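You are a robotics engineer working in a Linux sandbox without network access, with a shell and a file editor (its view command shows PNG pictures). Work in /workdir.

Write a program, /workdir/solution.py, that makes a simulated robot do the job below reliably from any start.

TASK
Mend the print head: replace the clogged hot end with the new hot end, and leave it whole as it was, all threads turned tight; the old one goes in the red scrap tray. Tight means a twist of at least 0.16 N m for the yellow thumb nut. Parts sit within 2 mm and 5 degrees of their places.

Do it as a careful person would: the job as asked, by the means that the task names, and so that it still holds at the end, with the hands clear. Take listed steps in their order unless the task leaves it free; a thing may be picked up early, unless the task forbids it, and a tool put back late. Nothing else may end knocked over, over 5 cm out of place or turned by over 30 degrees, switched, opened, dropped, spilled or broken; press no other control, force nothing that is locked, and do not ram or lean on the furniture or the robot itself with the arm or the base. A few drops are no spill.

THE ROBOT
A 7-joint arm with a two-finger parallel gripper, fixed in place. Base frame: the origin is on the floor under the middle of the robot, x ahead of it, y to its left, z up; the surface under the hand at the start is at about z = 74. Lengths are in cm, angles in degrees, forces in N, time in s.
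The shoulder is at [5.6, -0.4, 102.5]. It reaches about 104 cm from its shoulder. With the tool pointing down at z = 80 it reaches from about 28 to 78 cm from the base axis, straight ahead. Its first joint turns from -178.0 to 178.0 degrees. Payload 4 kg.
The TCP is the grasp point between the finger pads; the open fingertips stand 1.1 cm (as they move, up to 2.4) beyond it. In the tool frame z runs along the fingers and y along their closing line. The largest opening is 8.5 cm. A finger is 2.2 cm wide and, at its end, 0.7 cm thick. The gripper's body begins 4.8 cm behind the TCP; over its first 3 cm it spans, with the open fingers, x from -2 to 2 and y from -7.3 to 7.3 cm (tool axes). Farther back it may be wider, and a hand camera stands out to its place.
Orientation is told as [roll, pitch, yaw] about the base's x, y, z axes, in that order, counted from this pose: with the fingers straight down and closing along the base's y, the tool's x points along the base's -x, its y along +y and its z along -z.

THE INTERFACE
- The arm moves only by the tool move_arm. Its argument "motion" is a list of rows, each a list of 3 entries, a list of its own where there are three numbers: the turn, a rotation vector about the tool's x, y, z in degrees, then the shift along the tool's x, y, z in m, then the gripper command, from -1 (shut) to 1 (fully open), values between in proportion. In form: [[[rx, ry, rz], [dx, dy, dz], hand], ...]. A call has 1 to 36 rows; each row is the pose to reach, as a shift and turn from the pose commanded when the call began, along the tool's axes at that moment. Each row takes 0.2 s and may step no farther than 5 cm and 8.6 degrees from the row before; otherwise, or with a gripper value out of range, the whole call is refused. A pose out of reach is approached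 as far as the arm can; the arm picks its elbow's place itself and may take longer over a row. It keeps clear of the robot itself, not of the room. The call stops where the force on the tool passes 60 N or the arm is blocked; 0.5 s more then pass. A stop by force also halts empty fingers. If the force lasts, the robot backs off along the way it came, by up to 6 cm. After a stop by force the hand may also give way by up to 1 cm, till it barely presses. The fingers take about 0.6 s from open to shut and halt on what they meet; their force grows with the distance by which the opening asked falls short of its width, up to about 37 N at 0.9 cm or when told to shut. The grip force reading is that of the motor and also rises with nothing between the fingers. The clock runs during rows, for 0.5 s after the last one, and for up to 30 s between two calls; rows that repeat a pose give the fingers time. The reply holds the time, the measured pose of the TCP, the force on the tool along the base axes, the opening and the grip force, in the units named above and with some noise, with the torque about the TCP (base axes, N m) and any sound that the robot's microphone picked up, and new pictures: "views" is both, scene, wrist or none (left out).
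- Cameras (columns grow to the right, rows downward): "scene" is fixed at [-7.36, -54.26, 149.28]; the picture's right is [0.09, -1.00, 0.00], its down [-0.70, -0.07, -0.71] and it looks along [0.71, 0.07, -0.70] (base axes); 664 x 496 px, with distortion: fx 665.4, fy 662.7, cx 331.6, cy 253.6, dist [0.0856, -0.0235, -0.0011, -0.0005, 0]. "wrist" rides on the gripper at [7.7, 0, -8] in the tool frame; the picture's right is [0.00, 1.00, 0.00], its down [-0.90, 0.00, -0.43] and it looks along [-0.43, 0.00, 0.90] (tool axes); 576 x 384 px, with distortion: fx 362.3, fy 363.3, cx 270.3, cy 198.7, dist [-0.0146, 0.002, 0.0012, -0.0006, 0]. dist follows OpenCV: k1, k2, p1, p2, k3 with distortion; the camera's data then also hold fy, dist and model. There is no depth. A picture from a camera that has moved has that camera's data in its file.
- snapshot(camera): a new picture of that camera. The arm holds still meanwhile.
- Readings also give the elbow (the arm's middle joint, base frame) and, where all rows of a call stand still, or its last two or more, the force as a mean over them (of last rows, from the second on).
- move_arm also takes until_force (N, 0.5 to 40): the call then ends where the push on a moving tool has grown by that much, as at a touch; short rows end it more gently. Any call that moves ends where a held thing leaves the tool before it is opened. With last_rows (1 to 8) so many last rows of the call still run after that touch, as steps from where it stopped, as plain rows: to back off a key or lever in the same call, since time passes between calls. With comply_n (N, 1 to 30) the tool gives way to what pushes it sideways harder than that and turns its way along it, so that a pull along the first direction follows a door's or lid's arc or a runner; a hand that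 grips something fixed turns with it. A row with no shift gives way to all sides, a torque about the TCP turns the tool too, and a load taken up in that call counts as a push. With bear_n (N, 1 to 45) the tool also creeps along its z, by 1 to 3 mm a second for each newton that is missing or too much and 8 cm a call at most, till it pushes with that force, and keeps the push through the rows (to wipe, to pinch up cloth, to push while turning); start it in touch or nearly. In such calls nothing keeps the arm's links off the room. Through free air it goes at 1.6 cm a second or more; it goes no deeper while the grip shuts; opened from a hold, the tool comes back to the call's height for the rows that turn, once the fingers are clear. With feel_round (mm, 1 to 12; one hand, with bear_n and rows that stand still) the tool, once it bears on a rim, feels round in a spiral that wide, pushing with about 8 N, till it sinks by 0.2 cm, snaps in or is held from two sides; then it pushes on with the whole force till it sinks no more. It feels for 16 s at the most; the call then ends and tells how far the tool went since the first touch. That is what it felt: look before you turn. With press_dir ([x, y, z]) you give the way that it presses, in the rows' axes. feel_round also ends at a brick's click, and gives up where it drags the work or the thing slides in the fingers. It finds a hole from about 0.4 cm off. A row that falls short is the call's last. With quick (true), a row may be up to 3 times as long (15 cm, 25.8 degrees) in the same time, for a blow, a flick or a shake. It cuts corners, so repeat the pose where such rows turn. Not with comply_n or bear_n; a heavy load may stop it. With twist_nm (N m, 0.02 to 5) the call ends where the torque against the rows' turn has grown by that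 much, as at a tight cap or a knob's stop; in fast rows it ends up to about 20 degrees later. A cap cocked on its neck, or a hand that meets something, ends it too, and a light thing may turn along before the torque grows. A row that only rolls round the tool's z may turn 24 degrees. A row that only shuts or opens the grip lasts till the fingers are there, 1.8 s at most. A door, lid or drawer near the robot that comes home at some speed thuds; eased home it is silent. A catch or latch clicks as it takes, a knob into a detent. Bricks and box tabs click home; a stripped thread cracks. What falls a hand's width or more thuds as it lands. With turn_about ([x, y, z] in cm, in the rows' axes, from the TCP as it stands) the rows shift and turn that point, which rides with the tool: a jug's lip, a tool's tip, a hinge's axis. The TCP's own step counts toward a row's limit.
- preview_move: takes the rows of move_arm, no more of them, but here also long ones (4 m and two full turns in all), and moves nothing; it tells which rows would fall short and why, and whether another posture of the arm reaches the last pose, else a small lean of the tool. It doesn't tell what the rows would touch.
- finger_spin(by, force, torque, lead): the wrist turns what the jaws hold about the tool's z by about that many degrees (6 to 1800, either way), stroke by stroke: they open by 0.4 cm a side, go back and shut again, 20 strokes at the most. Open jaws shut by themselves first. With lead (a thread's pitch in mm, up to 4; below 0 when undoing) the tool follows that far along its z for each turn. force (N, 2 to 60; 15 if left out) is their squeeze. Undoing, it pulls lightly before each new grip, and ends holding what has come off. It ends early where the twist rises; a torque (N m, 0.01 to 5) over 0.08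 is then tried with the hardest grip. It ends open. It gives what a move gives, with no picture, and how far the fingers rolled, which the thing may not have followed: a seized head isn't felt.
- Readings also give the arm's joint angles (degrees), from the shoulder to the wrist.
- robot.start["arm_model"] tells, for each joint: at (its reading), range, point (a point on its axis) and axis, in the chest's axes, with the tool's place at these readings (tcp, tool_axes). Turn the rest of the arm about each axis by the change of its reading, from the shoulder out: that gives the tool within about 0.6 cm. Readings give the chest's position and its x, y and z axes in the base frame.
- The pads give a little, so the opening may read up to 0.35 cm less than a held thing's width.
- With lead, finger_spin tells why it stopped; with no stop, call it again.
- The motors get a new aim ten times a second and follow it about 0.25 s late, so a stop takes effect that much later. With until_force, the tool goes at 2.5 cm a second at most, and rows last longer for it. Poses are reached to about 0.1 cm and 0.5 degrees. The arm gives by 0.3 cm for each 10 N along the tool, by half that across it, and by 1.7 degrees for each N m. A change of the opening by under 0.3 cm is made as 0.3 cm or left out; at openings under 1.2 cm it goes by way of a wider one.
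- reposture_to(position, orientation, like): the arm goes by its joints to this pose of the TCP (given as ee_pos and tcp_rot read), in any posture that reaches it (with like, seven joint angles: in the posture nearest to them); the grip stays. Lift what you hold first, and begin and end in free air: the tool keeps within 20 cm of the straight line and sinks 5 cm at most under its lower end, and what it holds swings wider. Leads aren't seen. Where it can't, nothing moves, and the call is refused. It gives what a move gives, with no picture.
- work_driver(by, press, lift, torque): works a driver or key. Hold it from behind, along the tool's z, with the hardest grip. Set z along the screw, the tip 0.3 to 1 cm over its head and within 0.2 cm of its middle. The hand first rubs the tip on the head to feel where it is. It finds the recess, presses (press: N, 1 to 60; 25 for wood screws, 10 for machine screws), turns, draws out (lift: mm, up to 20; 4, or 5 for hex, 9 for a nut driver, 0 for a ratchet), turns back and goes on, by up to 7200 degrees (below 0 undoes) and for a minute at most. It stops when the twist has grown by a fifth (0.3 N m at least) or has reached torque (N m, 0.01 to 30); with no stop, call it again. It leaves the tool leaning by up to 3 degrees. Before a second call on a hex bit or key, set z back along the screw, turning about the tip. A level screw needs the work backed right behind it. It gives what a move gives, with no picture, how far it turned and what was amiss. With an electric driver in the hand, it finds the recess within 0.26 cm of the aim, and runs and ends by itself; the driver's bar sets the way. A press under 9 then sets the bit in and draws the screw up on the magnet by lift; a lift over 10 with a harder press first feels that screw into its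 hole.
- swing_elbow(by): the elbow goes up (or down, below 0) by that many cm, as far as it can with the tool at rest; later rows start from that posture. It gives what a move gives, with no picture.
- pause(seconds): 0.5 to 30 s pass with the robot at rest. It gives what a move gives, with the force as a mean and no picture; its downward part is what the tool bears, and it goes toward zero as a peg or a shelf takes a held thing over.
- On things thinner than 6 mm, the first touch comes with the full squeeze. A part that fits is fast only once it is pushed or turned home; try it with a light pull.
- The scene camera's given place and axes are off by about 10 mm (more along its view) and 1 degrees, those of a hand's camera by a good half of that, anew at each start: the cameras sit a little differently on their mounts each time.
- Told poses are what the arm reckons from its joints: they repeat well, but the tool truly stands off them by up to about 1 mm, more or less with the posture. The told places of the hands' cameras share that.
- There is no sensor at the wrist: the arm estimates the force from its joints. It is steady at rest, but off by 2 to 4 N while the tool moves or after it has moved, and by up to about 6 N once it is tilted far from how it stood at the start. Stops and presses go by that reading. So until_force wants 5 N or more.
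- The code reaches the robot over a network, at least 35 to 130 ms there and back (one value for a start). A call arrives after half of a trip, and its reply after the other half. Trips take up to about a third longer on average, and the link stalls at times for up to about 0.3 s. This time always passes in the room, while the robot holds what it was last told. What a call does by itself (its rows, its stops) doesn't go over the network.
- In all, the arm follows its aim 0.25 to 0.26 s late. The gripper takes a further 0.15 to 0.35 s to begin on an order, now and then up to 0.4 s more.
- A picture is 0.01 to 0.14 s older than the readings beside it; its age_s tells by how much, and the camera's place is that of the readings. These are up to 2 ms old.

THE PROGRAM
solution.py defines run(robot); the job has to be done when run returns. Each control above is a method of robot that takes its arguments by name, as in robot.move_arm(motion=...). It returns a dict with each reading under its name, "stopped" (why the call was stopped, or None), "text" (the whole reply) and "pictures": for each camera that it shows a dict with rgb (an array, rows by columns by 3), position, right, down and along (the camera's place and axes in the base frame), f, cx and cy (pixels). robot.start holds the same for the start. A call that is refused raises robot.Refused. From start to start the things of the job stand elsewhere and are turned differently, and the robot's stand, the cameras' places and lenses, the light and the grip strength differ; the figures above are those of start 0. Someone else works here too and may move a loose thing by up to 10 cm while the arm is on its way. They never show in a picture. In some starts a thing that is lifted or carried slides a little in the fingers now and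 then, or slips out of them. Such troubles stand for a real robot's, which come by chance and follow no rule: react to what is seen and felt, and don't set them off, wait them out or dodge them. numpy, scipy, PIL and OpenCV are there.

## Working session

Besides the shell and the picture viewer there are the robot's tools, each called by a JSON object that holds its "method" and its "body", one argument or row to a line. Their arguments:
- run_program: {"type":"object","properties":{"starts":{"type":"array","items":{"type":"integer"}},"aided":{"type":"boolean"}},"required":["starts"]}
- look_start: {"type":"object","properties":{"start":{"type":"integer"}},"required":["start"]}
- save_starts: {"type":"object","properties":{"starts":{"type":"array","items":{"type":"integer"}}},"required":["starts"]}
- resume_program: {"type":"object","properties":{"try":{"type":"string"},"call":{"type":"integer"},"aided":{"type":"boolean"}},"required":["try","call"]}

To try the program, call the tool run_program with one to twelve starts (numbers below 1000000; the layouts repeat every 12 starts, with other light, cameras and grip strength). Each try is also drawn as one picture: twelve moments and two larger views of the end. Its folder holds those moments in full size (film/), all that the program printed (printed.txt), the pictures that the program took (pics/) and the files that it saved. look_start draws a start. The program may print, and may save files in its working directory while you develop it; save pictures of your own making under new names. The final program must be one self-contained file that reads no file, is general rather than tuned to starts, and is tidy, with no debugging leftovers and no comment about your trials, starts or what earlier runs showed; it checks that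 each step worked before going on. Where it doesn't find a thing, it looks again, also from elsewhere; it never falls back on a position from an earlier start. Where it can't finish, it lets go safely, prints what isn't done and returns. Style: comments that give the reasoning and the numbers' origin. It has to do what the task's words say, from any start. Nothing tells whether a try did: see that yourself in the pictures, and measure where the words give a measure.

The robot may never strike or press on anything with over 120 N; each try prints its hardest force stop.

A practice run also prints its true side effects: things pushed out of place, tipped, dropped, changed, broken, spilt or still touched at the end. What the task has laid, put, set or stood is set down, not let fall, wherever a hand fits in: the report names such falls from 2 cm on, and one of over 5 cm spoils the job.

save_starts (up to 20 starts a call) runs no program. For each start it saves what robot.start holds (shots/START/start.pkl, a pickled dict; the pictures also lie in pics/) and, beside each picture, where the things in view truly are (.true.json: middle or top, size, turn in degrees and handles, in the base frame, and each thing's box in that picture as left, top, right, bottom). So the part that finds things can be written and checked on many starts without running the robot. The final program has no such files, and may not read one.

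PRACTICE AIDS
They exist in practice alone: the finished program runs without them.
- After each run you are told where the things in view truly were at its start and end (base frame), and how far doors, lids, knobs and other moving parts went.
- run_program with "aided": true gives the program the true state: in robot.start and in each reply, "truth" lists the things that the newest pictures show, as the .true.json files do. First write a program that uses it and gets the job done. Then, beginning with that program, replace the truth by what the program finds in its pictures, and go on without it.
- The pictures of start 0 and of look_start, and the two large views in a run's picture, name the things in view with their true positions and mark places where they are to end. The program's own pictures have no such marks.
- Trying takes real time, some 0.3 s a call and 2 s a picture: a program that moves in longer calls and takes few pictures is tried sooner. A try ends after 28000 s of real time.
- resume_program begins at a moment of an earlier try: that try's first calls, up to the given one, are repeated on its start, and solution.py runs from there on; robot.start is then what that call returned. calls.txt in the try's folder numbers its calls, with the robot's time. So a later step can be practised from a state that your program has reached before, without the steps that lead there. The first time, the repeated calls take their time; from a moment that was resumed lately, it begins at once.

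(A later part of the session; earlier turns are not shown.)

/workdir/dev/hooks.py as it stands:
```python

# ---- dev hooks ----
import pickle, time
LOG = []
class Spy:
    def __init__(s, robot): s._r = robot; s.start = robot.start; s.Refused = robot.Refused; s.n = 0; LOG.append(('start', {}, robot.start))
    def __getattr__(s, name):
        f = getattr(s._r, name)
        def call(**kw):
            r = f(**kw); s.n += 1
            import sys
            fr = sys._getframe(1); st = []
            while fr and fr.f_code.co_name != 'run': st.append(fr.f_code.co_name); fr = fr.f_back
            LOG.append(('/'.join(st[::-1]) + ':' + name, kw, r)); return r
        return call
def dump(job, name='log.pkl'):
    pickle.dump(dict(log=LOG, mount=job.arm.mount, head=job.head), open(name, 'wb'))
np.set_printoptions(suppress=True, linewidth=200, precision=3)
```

View /tmp/a.png

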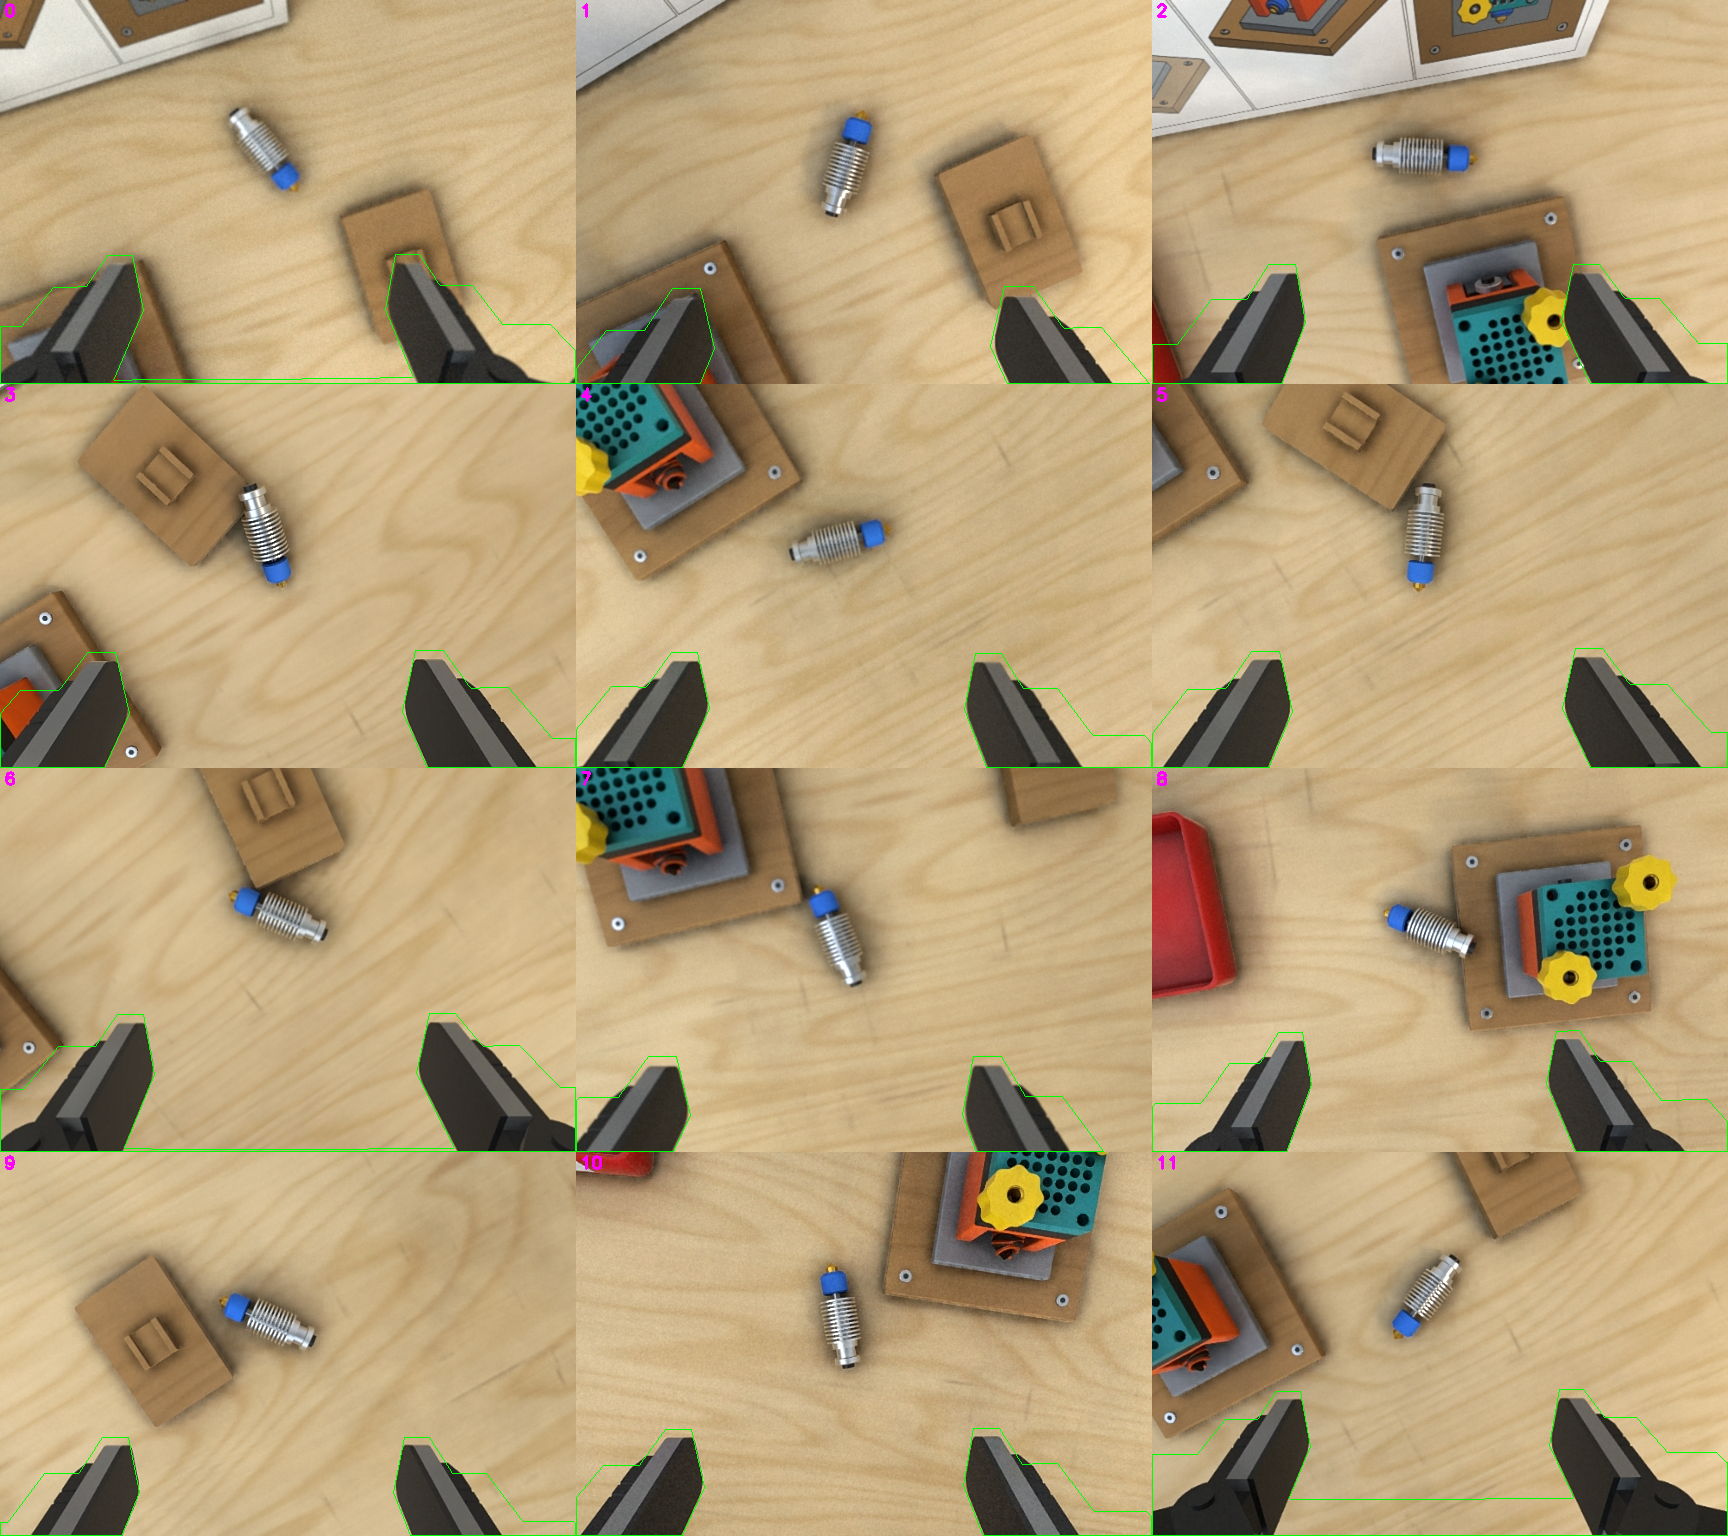

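```bash
cd /workdir && ls dev && cat dev/build.sh && cat dev/p1_geom.py dev/p2_vision.py
```

```text
build.sh
geo.py
hooks.py
lib0.py
off.py
p1_geom.py
p2_vision.py
p3_models.py
p4_arm.py
p5_find.py
p6_job.py
sheet.py
t_phase1.py
#!/bin/bash
cd /workdir
if [ -z "$1" ]; then cat dev/p[0-9]_*.py > solution.py; else cat dev/p[0-9]_*.py dev/hooks.py dev/$1 > solution.py; fi
python3 -c "import ast;ast.parse(open('/workdir/solution.py').read())" && python3 -m pyflakes solution.py 2>/dev/null | head
import cv2
import numpy as np
from scipy.ndimage import gaussian_filter1d
from scipy.optimize import least_squares
from scipy.spatial.transform import Rotation

# --------------------------------------------------------------------------------------
# Frames. A pose is a 4 x 4 matrix; lengths are in cm and angles in degrees throughout.
# --------------------------------------------------------------------------------------


def frame(x=0.0, y=0.0, z=0.0, yaw=0.0):
    """An upright pose."""
    c, s = np.cos(np.radians(yaw)), np.sin(np.radians(yaw))
    return np.array([[c, -s, 0, x], [s, c, 0, y], [0, 0, 1, z], [0, 0, 0, 1.0]])


def screw_motion(six):
    """The pose for a shift (three numbers) and a rotation vector (three more)."""
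    pose = np.eye(4)
    pose[:3, :3] = cv2.Rodrigues(np.radians(np.array(six[3:], float)))[0]
    pose[:3, 3] = six[:3]
    return pose


def six_of(pose):
    """The inverse of screw_motion."""
    return np.r_[pose[:3, 3], Rotation.from_matrix(pose[:3, :3]).as_rotvec(degrees=True)]


def carry(pose, points):
    """Points given in the pose's own frame, told in its parent's."""
    return np.asarray(points, float) @ pose[:3, :3].T + pose[:3, 3]


def wrap(angle, period=360.0):
    return (angle + period / 2) % period - period / 2


def yaw_of(pose):
    return np.degrees(np.arctan2(pose[1, 0], pose[0, 0]))


def lean_of(pose):
    """The angle between the pose's z and the vertical."""
    return np.degrees(np.arccos(np.clip(pose[2, 2], -1, 1)))


def upright(pose):
    return frame(*pose[:3, 3], yaw_of(pose))


def box(x0, x1, y0, y1, z0, z1):
    return np.array([[x, y, z] for x in (x0, x1) for y in (y0, y1) for z in (z0, z1)], float)


inv = np.linalg.inv
# The tool's axes with the fingers straight down. In an upright "hand" frame, pose @ DOWN
# is the tool: the fingers close along y and the camera stands out toward -x.
DOWN = np.diag([-1.0, 1.0, -1.0, 1.0])


# --------------------------------------------------------------------------------------
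# Seeing. Each part is a set of edges; a pose is found by drawing those edges onto the
# colour steps in one or more pictures.
# --------------------------------------------------------------------------------------

# RGB weights under which the inside of an edge reads higher than its outside.
BRIGHT = np.array([0.33, 0.34, 0.33])
DARK = -BRIGHT
TEAL = np.array([-1.0, 0.6, 0.4])
ORANGE = np.array([0.9, -0.6, -0.3])
YELLOW = np.array([0.35, 0.55, -0.9])
BLUE = np.array([-0.7, 0.0, 0.7])
STEEL = np.array([-0.3, 0.0, 0.9])
GREY = np.array([-1.0, 0.0, 1.3])
WOOD = np.array([0.80, 0.70, 0.53])  # the bench top's colour, to which pictures are balanced


def told_camera(picture):
    pose = np.eye(4)
    axes = np.array([picture["right"], picture["down"], picture["along"]], float).T
    pose[:3, :3] = Rotation.from_matrix(axes).as_matrix()
    pose[:3, 3] = picture["position"]
    return pose


class View:
    """One picture, colour balanced, with its camera."""

    def __init__(self, picture, pose=None):
        self.pose = told_camera(picture) if pose is None else pose
        self.lens = np.array([[picture["f"], 0, picture["cx"]],
                              [0, picture.get("fy", picture["f"]), picture["cy"]], [0, 0, 1.0]])
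        self.dist = np.array(picture.get("dist", np.zeros(5)), float)
        self.rgb = self.balanced(np.asarray(picture["rgb"], np.float32) / 255)
        self.hidden = np.zeros(self.rgb.shape[:2], np.uint8)

    @staticmethod
    def balanced(rgb):
        """Scales the channels so that the bench top has the same colour in any light."""
        pixels = rgb[::4, ::4].reshape(-1, 3)
        r, g, b = pixels.T + 1e-3
        woody = (b / r > 0.52) & (b / r < 0.85) & (g / r > 0.75) & (g / r < 1.1) & (g > 0.3)
        if woody.mean() < 0.03:
            return rgb
        return rgb * (WOOD / np.median(pixels[woody], axis=0)).astype(np.float32)

    def pixels(self, points, pose=None):
        """Where points of the base frame show, seen from pose (the camera's own by default)."""
        pose = self.pose if pose is None else pose
        local = (np.asarray(points, float) - pose[:3, 3]) @ pose[:3, :3]
        depth = np.maximum(local[..., 2], 0.5)
        x, y = local[..., 0] / depth, local[..., 1] / depth
        k1, k2, p1, p2, k3 = self.dist
        r2 = np.minimum(x * x + y * y, 1.5)  # the lens formula folds back far outside the picture
        gain = 1 + r2 * (k1 + r2 * (k2 + r2 * k3))
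        u = x * gain + 2 * p1 * x * y + p2 * (r2 + 2 * x * x)
        v = y * gain + p1 * (r2 + 2 * y * y) + 2 * p2 * x * y
        return np.stack([u, v], -1) * np.diag(self.lens)[:2] + self.lens[:2, 2]

    def on_level(self, uv, z):
        """Where the rays through these pixels meet the level z."""
        flat = cv2.undistortPoints(np.array(uv, float).reshape(-1, 1, 2), self.lens, self.dist)
        rays = np.c_[flat.reshape(-1, 2), np.ones(len(flat))] @ self.pose[:3, :3].T
        drop = np.minimum(rays[:, 2:], -0.05)
        return self.pose[:3, 3] + rays * (z - self.pose[2, 3]) / drop

    def sample(self, uv, image=None):
        image = self.rgb if image is None else image
        grid = np.asarray(uv, np.float32).reshape(-1, 2)
        padded = np.zeros((-(-len(grid) // 1024) * 1024, 2), np.float32)  # remap wants a 2-D grid
        padded[:len(grid)] = grid
        out = cv2.remap(image, padded.reshape(-1, 1024, 2), None, cv2.INTER_LINEAR,
                        borderMode=cv2.BORDER_REPLICATE)
        return out.reshape(len(padded), -1)[:len(grid)].reshape(uv.shape[:-1] + image.shape[2:])

    def mask_of(self, solids):
        """The pixels covered by convex solids, each given by its corners in the base frame."""
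        mask = np.zeros_like(self.hidden)
        for corners in solids:
            uv = np.clip(self.pixels(corners), -5000, 5000).astype(np.int32)
            cv2.fillConvexPoly(mask, cv2.convexHull(uv), 255)
        return mask

    def paint(self, name):
        """The pixels of one colour. Ratios of channels are used, which shade leaves alone."""
        r, g, b = cv2.split(cv2.GaussianBlur(self.rgb, (0, 0), 0.8) + 0.01)
        tests = {
            "teal": lambda: (r < 0.66 * g) & (b > 0.7 * g) & (b < 1.3 * g) & (g > 0.13),
            "yellow": lambda: (b < 0.47 * g) & (g > 0.76 * r) & (g < 1.1 * r) & (r > 0.3),
            "orange": lambda: (g < 0.56 * r) & (b < 0.78 * g) & (r > 0.3),
            "red": lambda: (g < 0.45 * r) & (b > 0.8 * g) & (b < 0.55 * r) & (r > 0.2),
            "blue": lambda: (b > 1.7 * r) & (b > 1.35 * g) & (b > 0.22),
            "black": lambda: (r < 0.27) & (g < 0.27) & (b < 0.3) & (r < 1.4 * b) & (g < 1.4 * r),
            "white": lambda: (b > 0.85 * r) & (b < 1.2 * r) & (g > 0.45),
            "bench": lambda: (b > 0.56 * r) & (b < 0.8 * r) & (g > 0.8 * r) & (g < 0.97 * r) & (g > 0.3),
        }
        return tests[name]() & (self.hidden == 0)

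    def patches(self, name, z, least):
        """Patches of a colour as (middle on level z, area there in cm2), the largest first."""
        mask = cv2.morphologyEx(self.paint(name).astype(np.uint8), cv2.MORPH_CLOSE, np.ones((3, 3)))
        found = []
        for outline in cv2.findContours(mask, cv2.RETR_EXTERNAL, cv2.CHAIN_APPROX_NONE)[0]:
            if len(outline) >= 8:
                m = cv2.moments(self.on_level(outline, z)[:, :2].astype(np.float32))
                if m["m00"] > least:
                    found.append((np.array([m["m10"] / m["m00"], m["m01"] / m["m00"], z]), m["m00"]))
        return sorted(found, key=lambda patch: -patch[1])

    def shows(self, uv, hidden=None, margin=3):
        rows, columns = self.hidden.shape
        inside = ((uv > margin) & (uv < np.array([columns, rows]) - 1 - margin)).all(-1)
        return inside & (self.sample(uv, self.hidden if hidden is None else hidden) == 0)


def edges(points, along, outward, colour, weight=1.0):
    """Edge samples as rows: place, direction, way out, RGB weights, and say in the fit."""
    n = len(points)
    columns = [np.broadcast_to(np.asarray(c, float), (n, 3)) for c in (points, along, outward, colour)]
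    return np.hstack(columns + [np.full((n, 1), weight)])


def circle(x, y, z, radius, count, colour, weight=1.0):
    angle = (np.arange(count) + 0.5) * 2 * np.pi / count
    out = np.c_[np.cos(angle), np.sin(angle), np.zeros(count)]
    return edges([x, y, z] + radius * out, np.cross([0, 0, 1], out), out, colour, weight)


def line(start, end, count, colour, weight=1.0):
    """A level edge with the inside on its left."""
    way = np.subtract(end, start) / np.linalg.norm(np.subtract(end, start))
    return edges(np.linspace(start, end, count), way, np.cross(way, [0, 0, 1]), colour, weight)


def rectangle(half_x, half_y, z, count, colour, weight=1.0, corner=0.3):
    a, b = half_x - corner, half_y - corner
    return np.vstack([line((-a, -half_y, z), (a, -half_y, z), count, colour, weight),
                      line((half_x, -b, z), (half_x, b, z), count, colour, weight),
                      line((a, half_y, z), (-a, half_y, z), count, colour, weight),
                      line((-half_x, b, z), (-half_x, -b, z), count, colour, weight)])


def facing(rim, eye):
    """The sine of the angle by which the wall under each edge sample faces the camera."""
    sight = eye - rim[:, :3]
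    return (sight * rim[:, 6:9]).sum(1) / np.linalg.norm(sight, axis=1)


def silhouette(rim, z_bottom, eye):
    """A prism's outline: the top rim over hidden walls and the foot of walls that show."""
    rim = rim.copy()
    rim[facing(rim, eye) > 0, 2] = z_bottom
    return rim


def edges_in_picture(view, rim, pose):
    """Pixels and outward unit normals of edge samples."""
    uv = view.pixels(carry(pose, rim[:, :3]))
    along = view.pixels(carry(pose, rim[:, :3] + 0.01 * rim[:, 3:6])) - uv
    out = view.pixels(carry(pose, rim[:, :3] + 0.01 * rim[:, 6:9])) - uv
    normal = along[:, ::-1] * [1, -1] / (np.linalg.norm(along, axis=1, keepdims=True) + 1e-9)
    return uv, normal * np.where((normal * out).sum(1) < 0, -1, 1)[:, None]


def match_edges(view, model, pose, reach, hidden):
    """Seeks each edge sample's colour step within reach pixels across the edge.

    Returns the samples that were found, their pixels and normals, and how many were sought.
    """
    rim = model(carry(inv(pose), view.pose[:3, 3]))
    uv, normal = edges_in_picture(view, rim, pose)
    seen = view.shows(uv, hidden)
    rim, uv, normal = rim[seen], uv[seen], normal[seen]
    if not len(rim):
        return rim, uv, normal, 0
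    steps = np.arange(-reach - 2, reach + 2.01, 0.5)
    across = uv[:, None] + normal[:, None] * steps[:, None]
    along = (normal[:, ::-1] * [1, -1])[:, None]
    colours = sum(view.sample(across + k * along) for k in (-0.8, 0, 0.8)) / 3
    fall = -2 * gaussian_filter1d((colours * rim[:, None, 9:12]).sum(2), 1.4, axis=1, order=1)
    peak = (fall[:, 4:-4] >= fall[:, 3:-5]) & (fall[:, 4:-4] > fall[:, 5:-3])
    nearness = np.exp(-0.5 * (steps[4:-4] / reach) ** 2)
    best = np.argmax(fall[:, 4:-4] * peak * nearness, axis=1)
    rows = np.arange(len(rim))
    before, top, after = (fall[rows, best + k] for k in (3, 4, 5))
    found = peak[rows, best] & (top > 0.012)  # per pixel; the grain stays below this
    shift = steps[best + 4] + 0.25 * (before - after) / np.minimum(before - 2 * top + after, -1e-9)
    return rim[found], (uv + normal * shift[:, None])[found], normal[found], len(rim)


def misses(view, match, pose, camera=None):
    """How many pixels the matched samples lie off their colour steps."""
    rim, uv, normal, _ = match
    return ((view.pixels(carry(pose, rim[:, :3]), camera) - uv) * normal).sum(1)


def softened(miss, scale):
    """Residuals whose squares sum to Cauchy's loss, so that a wrong match pulls little."""
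    return np.sign(miss) * scale * np.sqrt(np.log1p((miss / scale) ** 2))


def fit_pose(views, model, guess, doubt, solids=(), reaches=(6, 4, 2.5, 2)):
    """Refines a part's pose; returns it with the share of its edges that fit within 1 px.

    doubt holds the guess's standard deviations along and about the part's own axes;
    a zero keeps that freedom fixed. solids are things that stand in front of the part.
    """
    doubt = np.asarray(doubt, float)
    masks = [view.hidden | view.mask_of(solids) for view in views]
    change = np.zeros(6)
    for reach in reaches:
        pose = guess @ screw_motion(change * doubt)
        matches = [match_edges(v, model, pose, reach, m) for v, m in zip(views, masks)]

        def residuals(trial):
            moved = guess @ screw_motion(trial * doubt)
            pulls = [softened(misses(v, m, moved), reach / 4) * m[0][:, 12] for v, m in zip(views, matches)]
            return np.concatenate(pulls + [1.5 * trial])  # neighbouring samples err alike

        change = least_squares(residuals, change, method="lm", max_nfev=100).x
    pose = guess @ screw_motion(change * doubt)
    fitting = sum((abs(misses(v, m, pose)) < 1.0).sum() for v, m in zip(views, matches))
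    return pose, fitting / max(sum(m[3] for m in matches), 30)


def search_pose(view, model, guesses, span, step, solids=()):
    """The best of the guessed poses, each shifted over a level grid, and its score.

    The score is the mean colour step across the edges, capped so that no few edges rule.
    """
    hidden = view.hidden | view.mask_of(solids)
    grid = np.arange(-span, span + step / 2, step)
    shifts = np.array([[x, y, 0] for x in grid for y in grid])
    best, best_score = guesses[0], -1.0
    for guess in guesses:
        rim = model(carry(inv(guess), view.pose[:3, 3]))
        rim = rim[np.linspace(0, len(rim) - 1, min(len(rim), 170)).astype(int)]
        normal = edges_in_picture(view, rim, guess)[1]
        uv = view.pixels(carry(guess, rim[:, :3]) + shifts[:, None])
        fall = ((view.sample(uv - 1.8 * normal) - view.sample(uv + 1.8 * normal)) * rim[:, 9:12]).sum(2)
        seen = view.shows(uv, hidden)
        score = (np.clip(fall, -0.15, 0.15) * seen).sum(1) / np.maximum(seen.sum(1), 0.6 * len(rim)) / 0.15
        if score.max() > best_score:
            best, best_score = frame(*shifts[score.argmax()]) @ guess, score.max()
    return best, best_score
```

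```bash
cd /workdir && cat dev/p3_models.py dev/p4_arm.py
```

```text
# --------------------------------------------------------------------------------------
# The parts. Sizes were measured in calibrated close-up pictures. The head's frame lies on
# the bench under its middle, with x away from the nozzle; a flat part's or a nut's lies
# in the middle of its foot, the hot end's in the middle of its fins.
# --------------------------------------------------------------------------------------

STUDS = ((-2.0, 2.0), (2.0, -2.0))
STUD_TOP = 7.55
GRILLE_TOP = 6.9
PLATE_HALF, PLATE_TOP = 6.2, 1.3
PITCH = 0.07  # M4
NUT_HEIGHT, NUT_WIDTH = 1.5, 2.29  # the width is taken over two lobes a side
FIN_RADIUS = 1.1
HOT_END_SEAT = frame(z=3.5)
CORNERS = [(a, b) for a in (-1, 1) for b in (-1, 1)]


def placed(model, pose):
    """A model as it shows when it stands at pose within another's frame."""
    def moved(eye):
        rim = model(carry(inv(pose), eye)).copy()
        rim[:, :3] = carry(pose, rim[:, :3])
        rim[:, 3:6], rim[:, 6:9] = rim[:, 3:6] @ pose[:3, :3].T, rim[:, 6:9] @ pose[:3, :3].T
        return rim
    return moved


def unblocked(rim, eye, corners):
    """The edge samples whose line of sight misses the upright box with these corners."""
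    sight = eye - rim[:, :3] + 1e-9
    ends = (np.array([corners.min(0), corners.max(0)])[:, None] - rim[:, :3]) / sight
    return rim[np.maximum(ends.min(0).max(1), 0) > ends.max(0).min(1)]


SCREWS = np.vstack([circle(5 * a, 5 * b, 1.31, 0.38, 16, STEEL) for a, b in CORNERS]
                   + [circle(5 * a, 5 * b, 1.33, 0.155, 8, DARK) for a, b in CORNERS])
CARRIAGE = rectangle(4.0, 3.6, 1.91, 14, GREY)
GRILLE_HOLES = np.vstack([circle(0.6 * i, 0.6 * j, 0.8, 0.22, 8, DARK)
                          for i in range(-3, 4) for j in range(-3, 4) if i * i + j * j <= 10])
FAN_FACE = np.vstack([circle(0, 0, 0.98, 0.86, 40, BRIGHT), circle(0, 0, 1.0, 2.31, 40, 3 * DARK, 0.7)])
SHROUD_FACE = np.vstack([circle(2 * a, 2 * b, 3.055, 0.285, 10, DARK, 0.6) for a, b in CORNERS]
                        + [line((-1.617, -0.42, 3.1), (-1.617, 0.42, 3.1), 8, -ORANGE),
                           line((-1.734, 0.512, 3.1), (-2.277, 0.09, 3.1), 7, -ORANGE),
                           line((-2.277, -0.09, 3.1), (-1.734, -0.512, 3.1), 7, -ORANGE)])


def base_edges(eye):
    """The plate's screws and the grey carriage."""
    return np.vstack([SCREWS, silhouette(CARRIAGE, 1.38, eye)])


def grille_edges(eye):
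    return np.vstack([GRILLE_HOLES, silhouette(rectangle(2.5, 2.5, 0.8, 16, TEAL, 0.5), 0, eye)])


def fan_edges(eye):
    return np.vstack([FAN_FACE, silhouette(rectangle(2.5, 2.5, 1.0, 14, DARK), 0, eye)])


def shroud_edges(eye):
    """Its top face; the feet of the two side walls add a cue for its lean."""
    rim = rectangle(2.5, 2.5, 3.1, 14, ORANGE, corner=0.35)
    bore = circle(0, 0, 3.1, 1.4, 36, -ORANGE)
    near = facing(bore, eye) > 0  # the far half shows the bore's own orange wall
    feet = silhouette(rim, 0, eye)
    feet = feet[(feet[:, 2] == 0) & (abs(feet[:, 1]) > 1.65)]
    return np.vstack([SHROUD_FACE, rim[facing(rim, eye) < 0], bore[near], feet])


def nut_edges(eye):
    """The outline of the eight-lobed knob, which stands on a narrower boss, and its bore."""
    angle = np.arange(64) * 2 * np.pi / 64
    out = np.c_[np.cos(angle), np.sin(angle), np.zeros(64)]
    radius, slope = 1.171 + 0.069 * np.cos(8 * angle), -0.552 * np.sin(8 * angle)
    along = np.cross([0, 0, 1], out) * radius[:, None] + out * slope[:, None]
    rim = edges(out * radius[:, None] + [0, 0, 1.46], along, out, YELLOW)
    clear = abs(facing(rim, eye)) > 0.04  # where the outline changes rims, lobes hide each other
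    return np.vstack([silhouette(rim, 0.43, eye)[clear], circle(0, 0, 1.38, 0.3, 20, -YELLOW, 0.4)])


def whole_head_edges(eye):
    """The head as it stands at first, with the lobes of its nuts left out."""
    rim = np.vstack([unblocked(base_edges(eye), eye, box(-2.6, 2.6, -2.6, 2.6, 2, 7)),
                     placed(grille_edges, frame(z=6.1))(eye)])
    for x, y in STUDS:
        rim = unblocked(rim, eye, box(x - 1.15, x + 1.15, y - 1.15, y + 1.15, 7.2, 8.4))
    return rim


# --------------------------------------------------------------------------------------
# The arm. Poses are those of the hand frame: at the TCP, z up along the fingers.
# --------------------------------------------------------------------------------------

FULL_OPENING = 8.5
WRIST_LENGTH = 31.0  # from the TCP up to the wrist's pitch joint (robot.start["arm_model"])
ARM_SPAN = 71.6  # shoulder to that joint, with the elbow still bent by about 25 degrees


class Trouble(Exception):
    """A step didn't work, and trying again hasn't helped."""


def tip_drop(opening):
    """How far the fingertips stand below the TCP.

    They swing on 5.7 cm links, between the 1.1 cm (open) and 2.4 cm that the robot's data give.
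    """
    return 2.4 - 5.7 + np.sqrt(5.7 ** 2 - (opening / 2 - 0.62) ** 2)


def finger_boxes(opening):
    """Pads, finger backs and links as boxes in the hand frame."""
    half, tip = opening / 2, -tip_drop(opening)
    one_side = [box(-1.15, 1.15, half, half + 0.8, tip, tip + 3.8),
                box(-1.2, 1.2, half + 0.3, half + 1.7, tip + 1.6, tip + 3.8),
                box(-1.5, 1.5, half, half + 2.6, tip + 3.4, tip + 5.6),
                box(-2.0, 2.0, 0.0, half + 4.0, tip + 5.2, 8.0)]
    return one_side + [corners * [1, -1, 1] for corners in one_side]


class Arm:
    def __init__(self, robot):
        self.robot = robot
        self.read(robot.start)
        self.aim = self.pose.copy()  # the commanded pose, from which the rows of a call count
        self.opening = min(self.width, FULL_OPENING)  # the commanded opening
        self.mount = inv(self.pose) @ told_camera(robot.start["pictures"]["wrist"])
        joint = robot.start["arm_model"]["point"]
        self.shoulder = np.add(robot.start["chest position"], [joint[0][0], joint[0][1], joint[1][2]])

    def read(self, reply):
        self.pose = np.eye(4)
        self.pose[:3, :3] = Rotation.from_euler("xyz", reply["tcp_rot"], degrees=True).as_matrix()
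        self.pose[:3, 3] = reply["ee_pos"]
        self.width = reply["gripper_width"]
        self.force = np.array(reply["wrist_force"], float)
        self.reply = reply
        return reply

    def bearing(self, point):
        """The direction of a point from the arm's first joint."""
        return np.degrees(np.arctan2(point[1] - self.shoulder[1], point[0] - self.shoulder[0]))

    def roll_of(self, pose):
        """About what the last joint reads there: 0 with the camera on the far side."""
        return wrap(yaw_of(pose) - self.bearing(pose[:3, 3]) - 180)

    def reaches(self, pose):
        return np.linalg.norm(carry(pose, [0, 0, WRIST_LENGTH]) - self.shoulder) <= ARM_SPAN

    def leaned(self, pose, angle, pivot=(0, 0, 0)):
        """The pose with its top tipped toward the robot, about a point of the hand frame."""
        about = frame(*carry(pose, pivot), self.bearing(pose[:3, 3]))
        return about @ screw_motion([0, 0, 0, 0, -angle, 0]) @ inv(about) @ pose

    def within_reach(self, pose, pivot=(0, 0, 0)):
        """The pose, leaned no more than the arm's length asks."""
        for angle in range(0, 46):
            if self.reaches(self.leaned(pose, angle, pivot)):
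                break
        return self.leaned(pose, angle, pivot)

    def send(self, steps, **options):
        """Runs rows given as shifts and turns in the hand frame; tells whether they all ran."""
        grip = float(np.clip(2 * self.opening / FULL_OPENING - 1, -1, 1))
        flip = np.diag(DOWN)[:3]
        rows = [[(flip * step[3:]).tolist(), (flip * step[:3] / 100).tolist(), grip] for step in steps]
        reply = self.read(self.robot.move_arm(motion=rows, **options))
        self.aim = self.pose.copy() if reply["stopped"] else self.aim @ screw_motion(steps[-1])
        return not reply["stopped"]

    def move(self, goal, stride=4.0, **options):
        """Goes straight to goal, stride cm a row at most; tells whether it got to the last row.

        The turn takes the way round that keeps the last joint off its limits at 180 degrees.
        """
        start = self.aim
        turn = (self.roll_of(goal) - self.roll_of(start)
                + wrap(self.bearing(goal[:3, 3]) - self.bearing(start[:3, 3])))
        tip = six_of(inv(frame(yaw=turn) @ start) @ goal)[3:]
        shift = goal[:3, 3] - start[:3, 3]
        count = int(max(np.linalg.norm(shift) / stride, (abs(turn) + np.linalg.norm(tip)) / 8.3)) + 1
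        path = []
        for share in np.arange(1, count + 1) / count:
            pose = frame(yaw=turn * share) @ start @ screw_motion(np.r_[0, 0, 0, tip * share])
            pose[:3, 3] = start[:3, 3] + shift * share
            path.append(pose)
        chunk = 20 if abs(turn) > 150 else 36  # a call's rows stay under half a turn
        for first in range(0, count, chunk):
            if not self.send([six_of(inv(self.aim) @ p) for p in path[first:first + chunk]], **options):
                return False
        return True

    def glide(self, goal, stride=4.0):
        """Goes to goal through free air and checks the arrival; False where it was stopped."""
        for _ in range(3):
            if not self.move(goal, stride):
                return False
            miss = six_of(inv(self.aim) @ self.pose)
            near = np.linalg.norm(miss[:3]) < 0.17 and np.linalg.norm(miss[3:]) < 0.8
            # Friction scatters each arrival by about 0.03 cm, so the reckoning of the commanded
            # pose is drawn only a little toward the reading, unless the two plainly differ.
            self.aim = self.aim @ screw_motion(miss * (0.3 if near else 1.0))
            if near:
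                return True
        return np.linalg.norm(miss[:3]) < 0.5

    def rise(self, z, stride=3.0):
        """Goes straight up to the height z, leaning in where the reach ends."""
        if self.aim[2, 3] >= z - 0.05:
            return True
        return self.move(self.within_reach(frame(z=z - self.aim[2, 3]) @ self.aim), stride)

    def travel(self, goal, z, stride=4.0):
        """Up to the height z at least, across, and down to goal."""
        z = max(z, goal[2, 3])
        over = self.within_reach(frame(z=z - goal[2, 3]) @ goal)
        if not self.rise(z, min(stride, 3.0)):
            return False
        if z - goal[2, 3] > 0.05 and not self.move(over, stride):
            return False
        return self.glide(goal, stride)

    def unwind(self, goal):
        """Goes to goal by the joints, into the plain elbow-up posture."""
        like = [self.bearing(goal[:3, 3]), 45, 0, 60, 0, 75, self.roll_of(goal)]
        angles = Rotation.from_matrix(goal[:3, :3]).as_euler("xyz", degrees=True)
        try:
            self.read(self.robot.reposture_to(position=goal[:3, 3].tolist(), orientation=angles.tolist(),
                                              like=[float(a) for a in like]))
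        except self.robot.Refused:
            return self.glide(goal)
        self.aim = self.pose.copy()
        return True

    def grip(self, opening):
        self.opening = opening
        self.send([np.zeros(6)])
        return self.width

    def look(self):
        """A picture of the hand's camera, at rest and with the fingers masked out.

        The camera's pose is taken from the tool's readings, so that what is seen and what
        is commanded share one frame.
        """
        self.send([np.zeros(6)], views="wrist")
        view = View(self.reply["pictures"]["wrist"], self.pose @ self.mount)
        view.hand = self.pose
        view.hidden = view.mask_of([carry(self.pose, b) for b in finger_boxes(self.width)])
        return view

    def look_from_afar(self):
        return View(self.robot.snapshot(camera="scene")["pictures"]["scene"])
```

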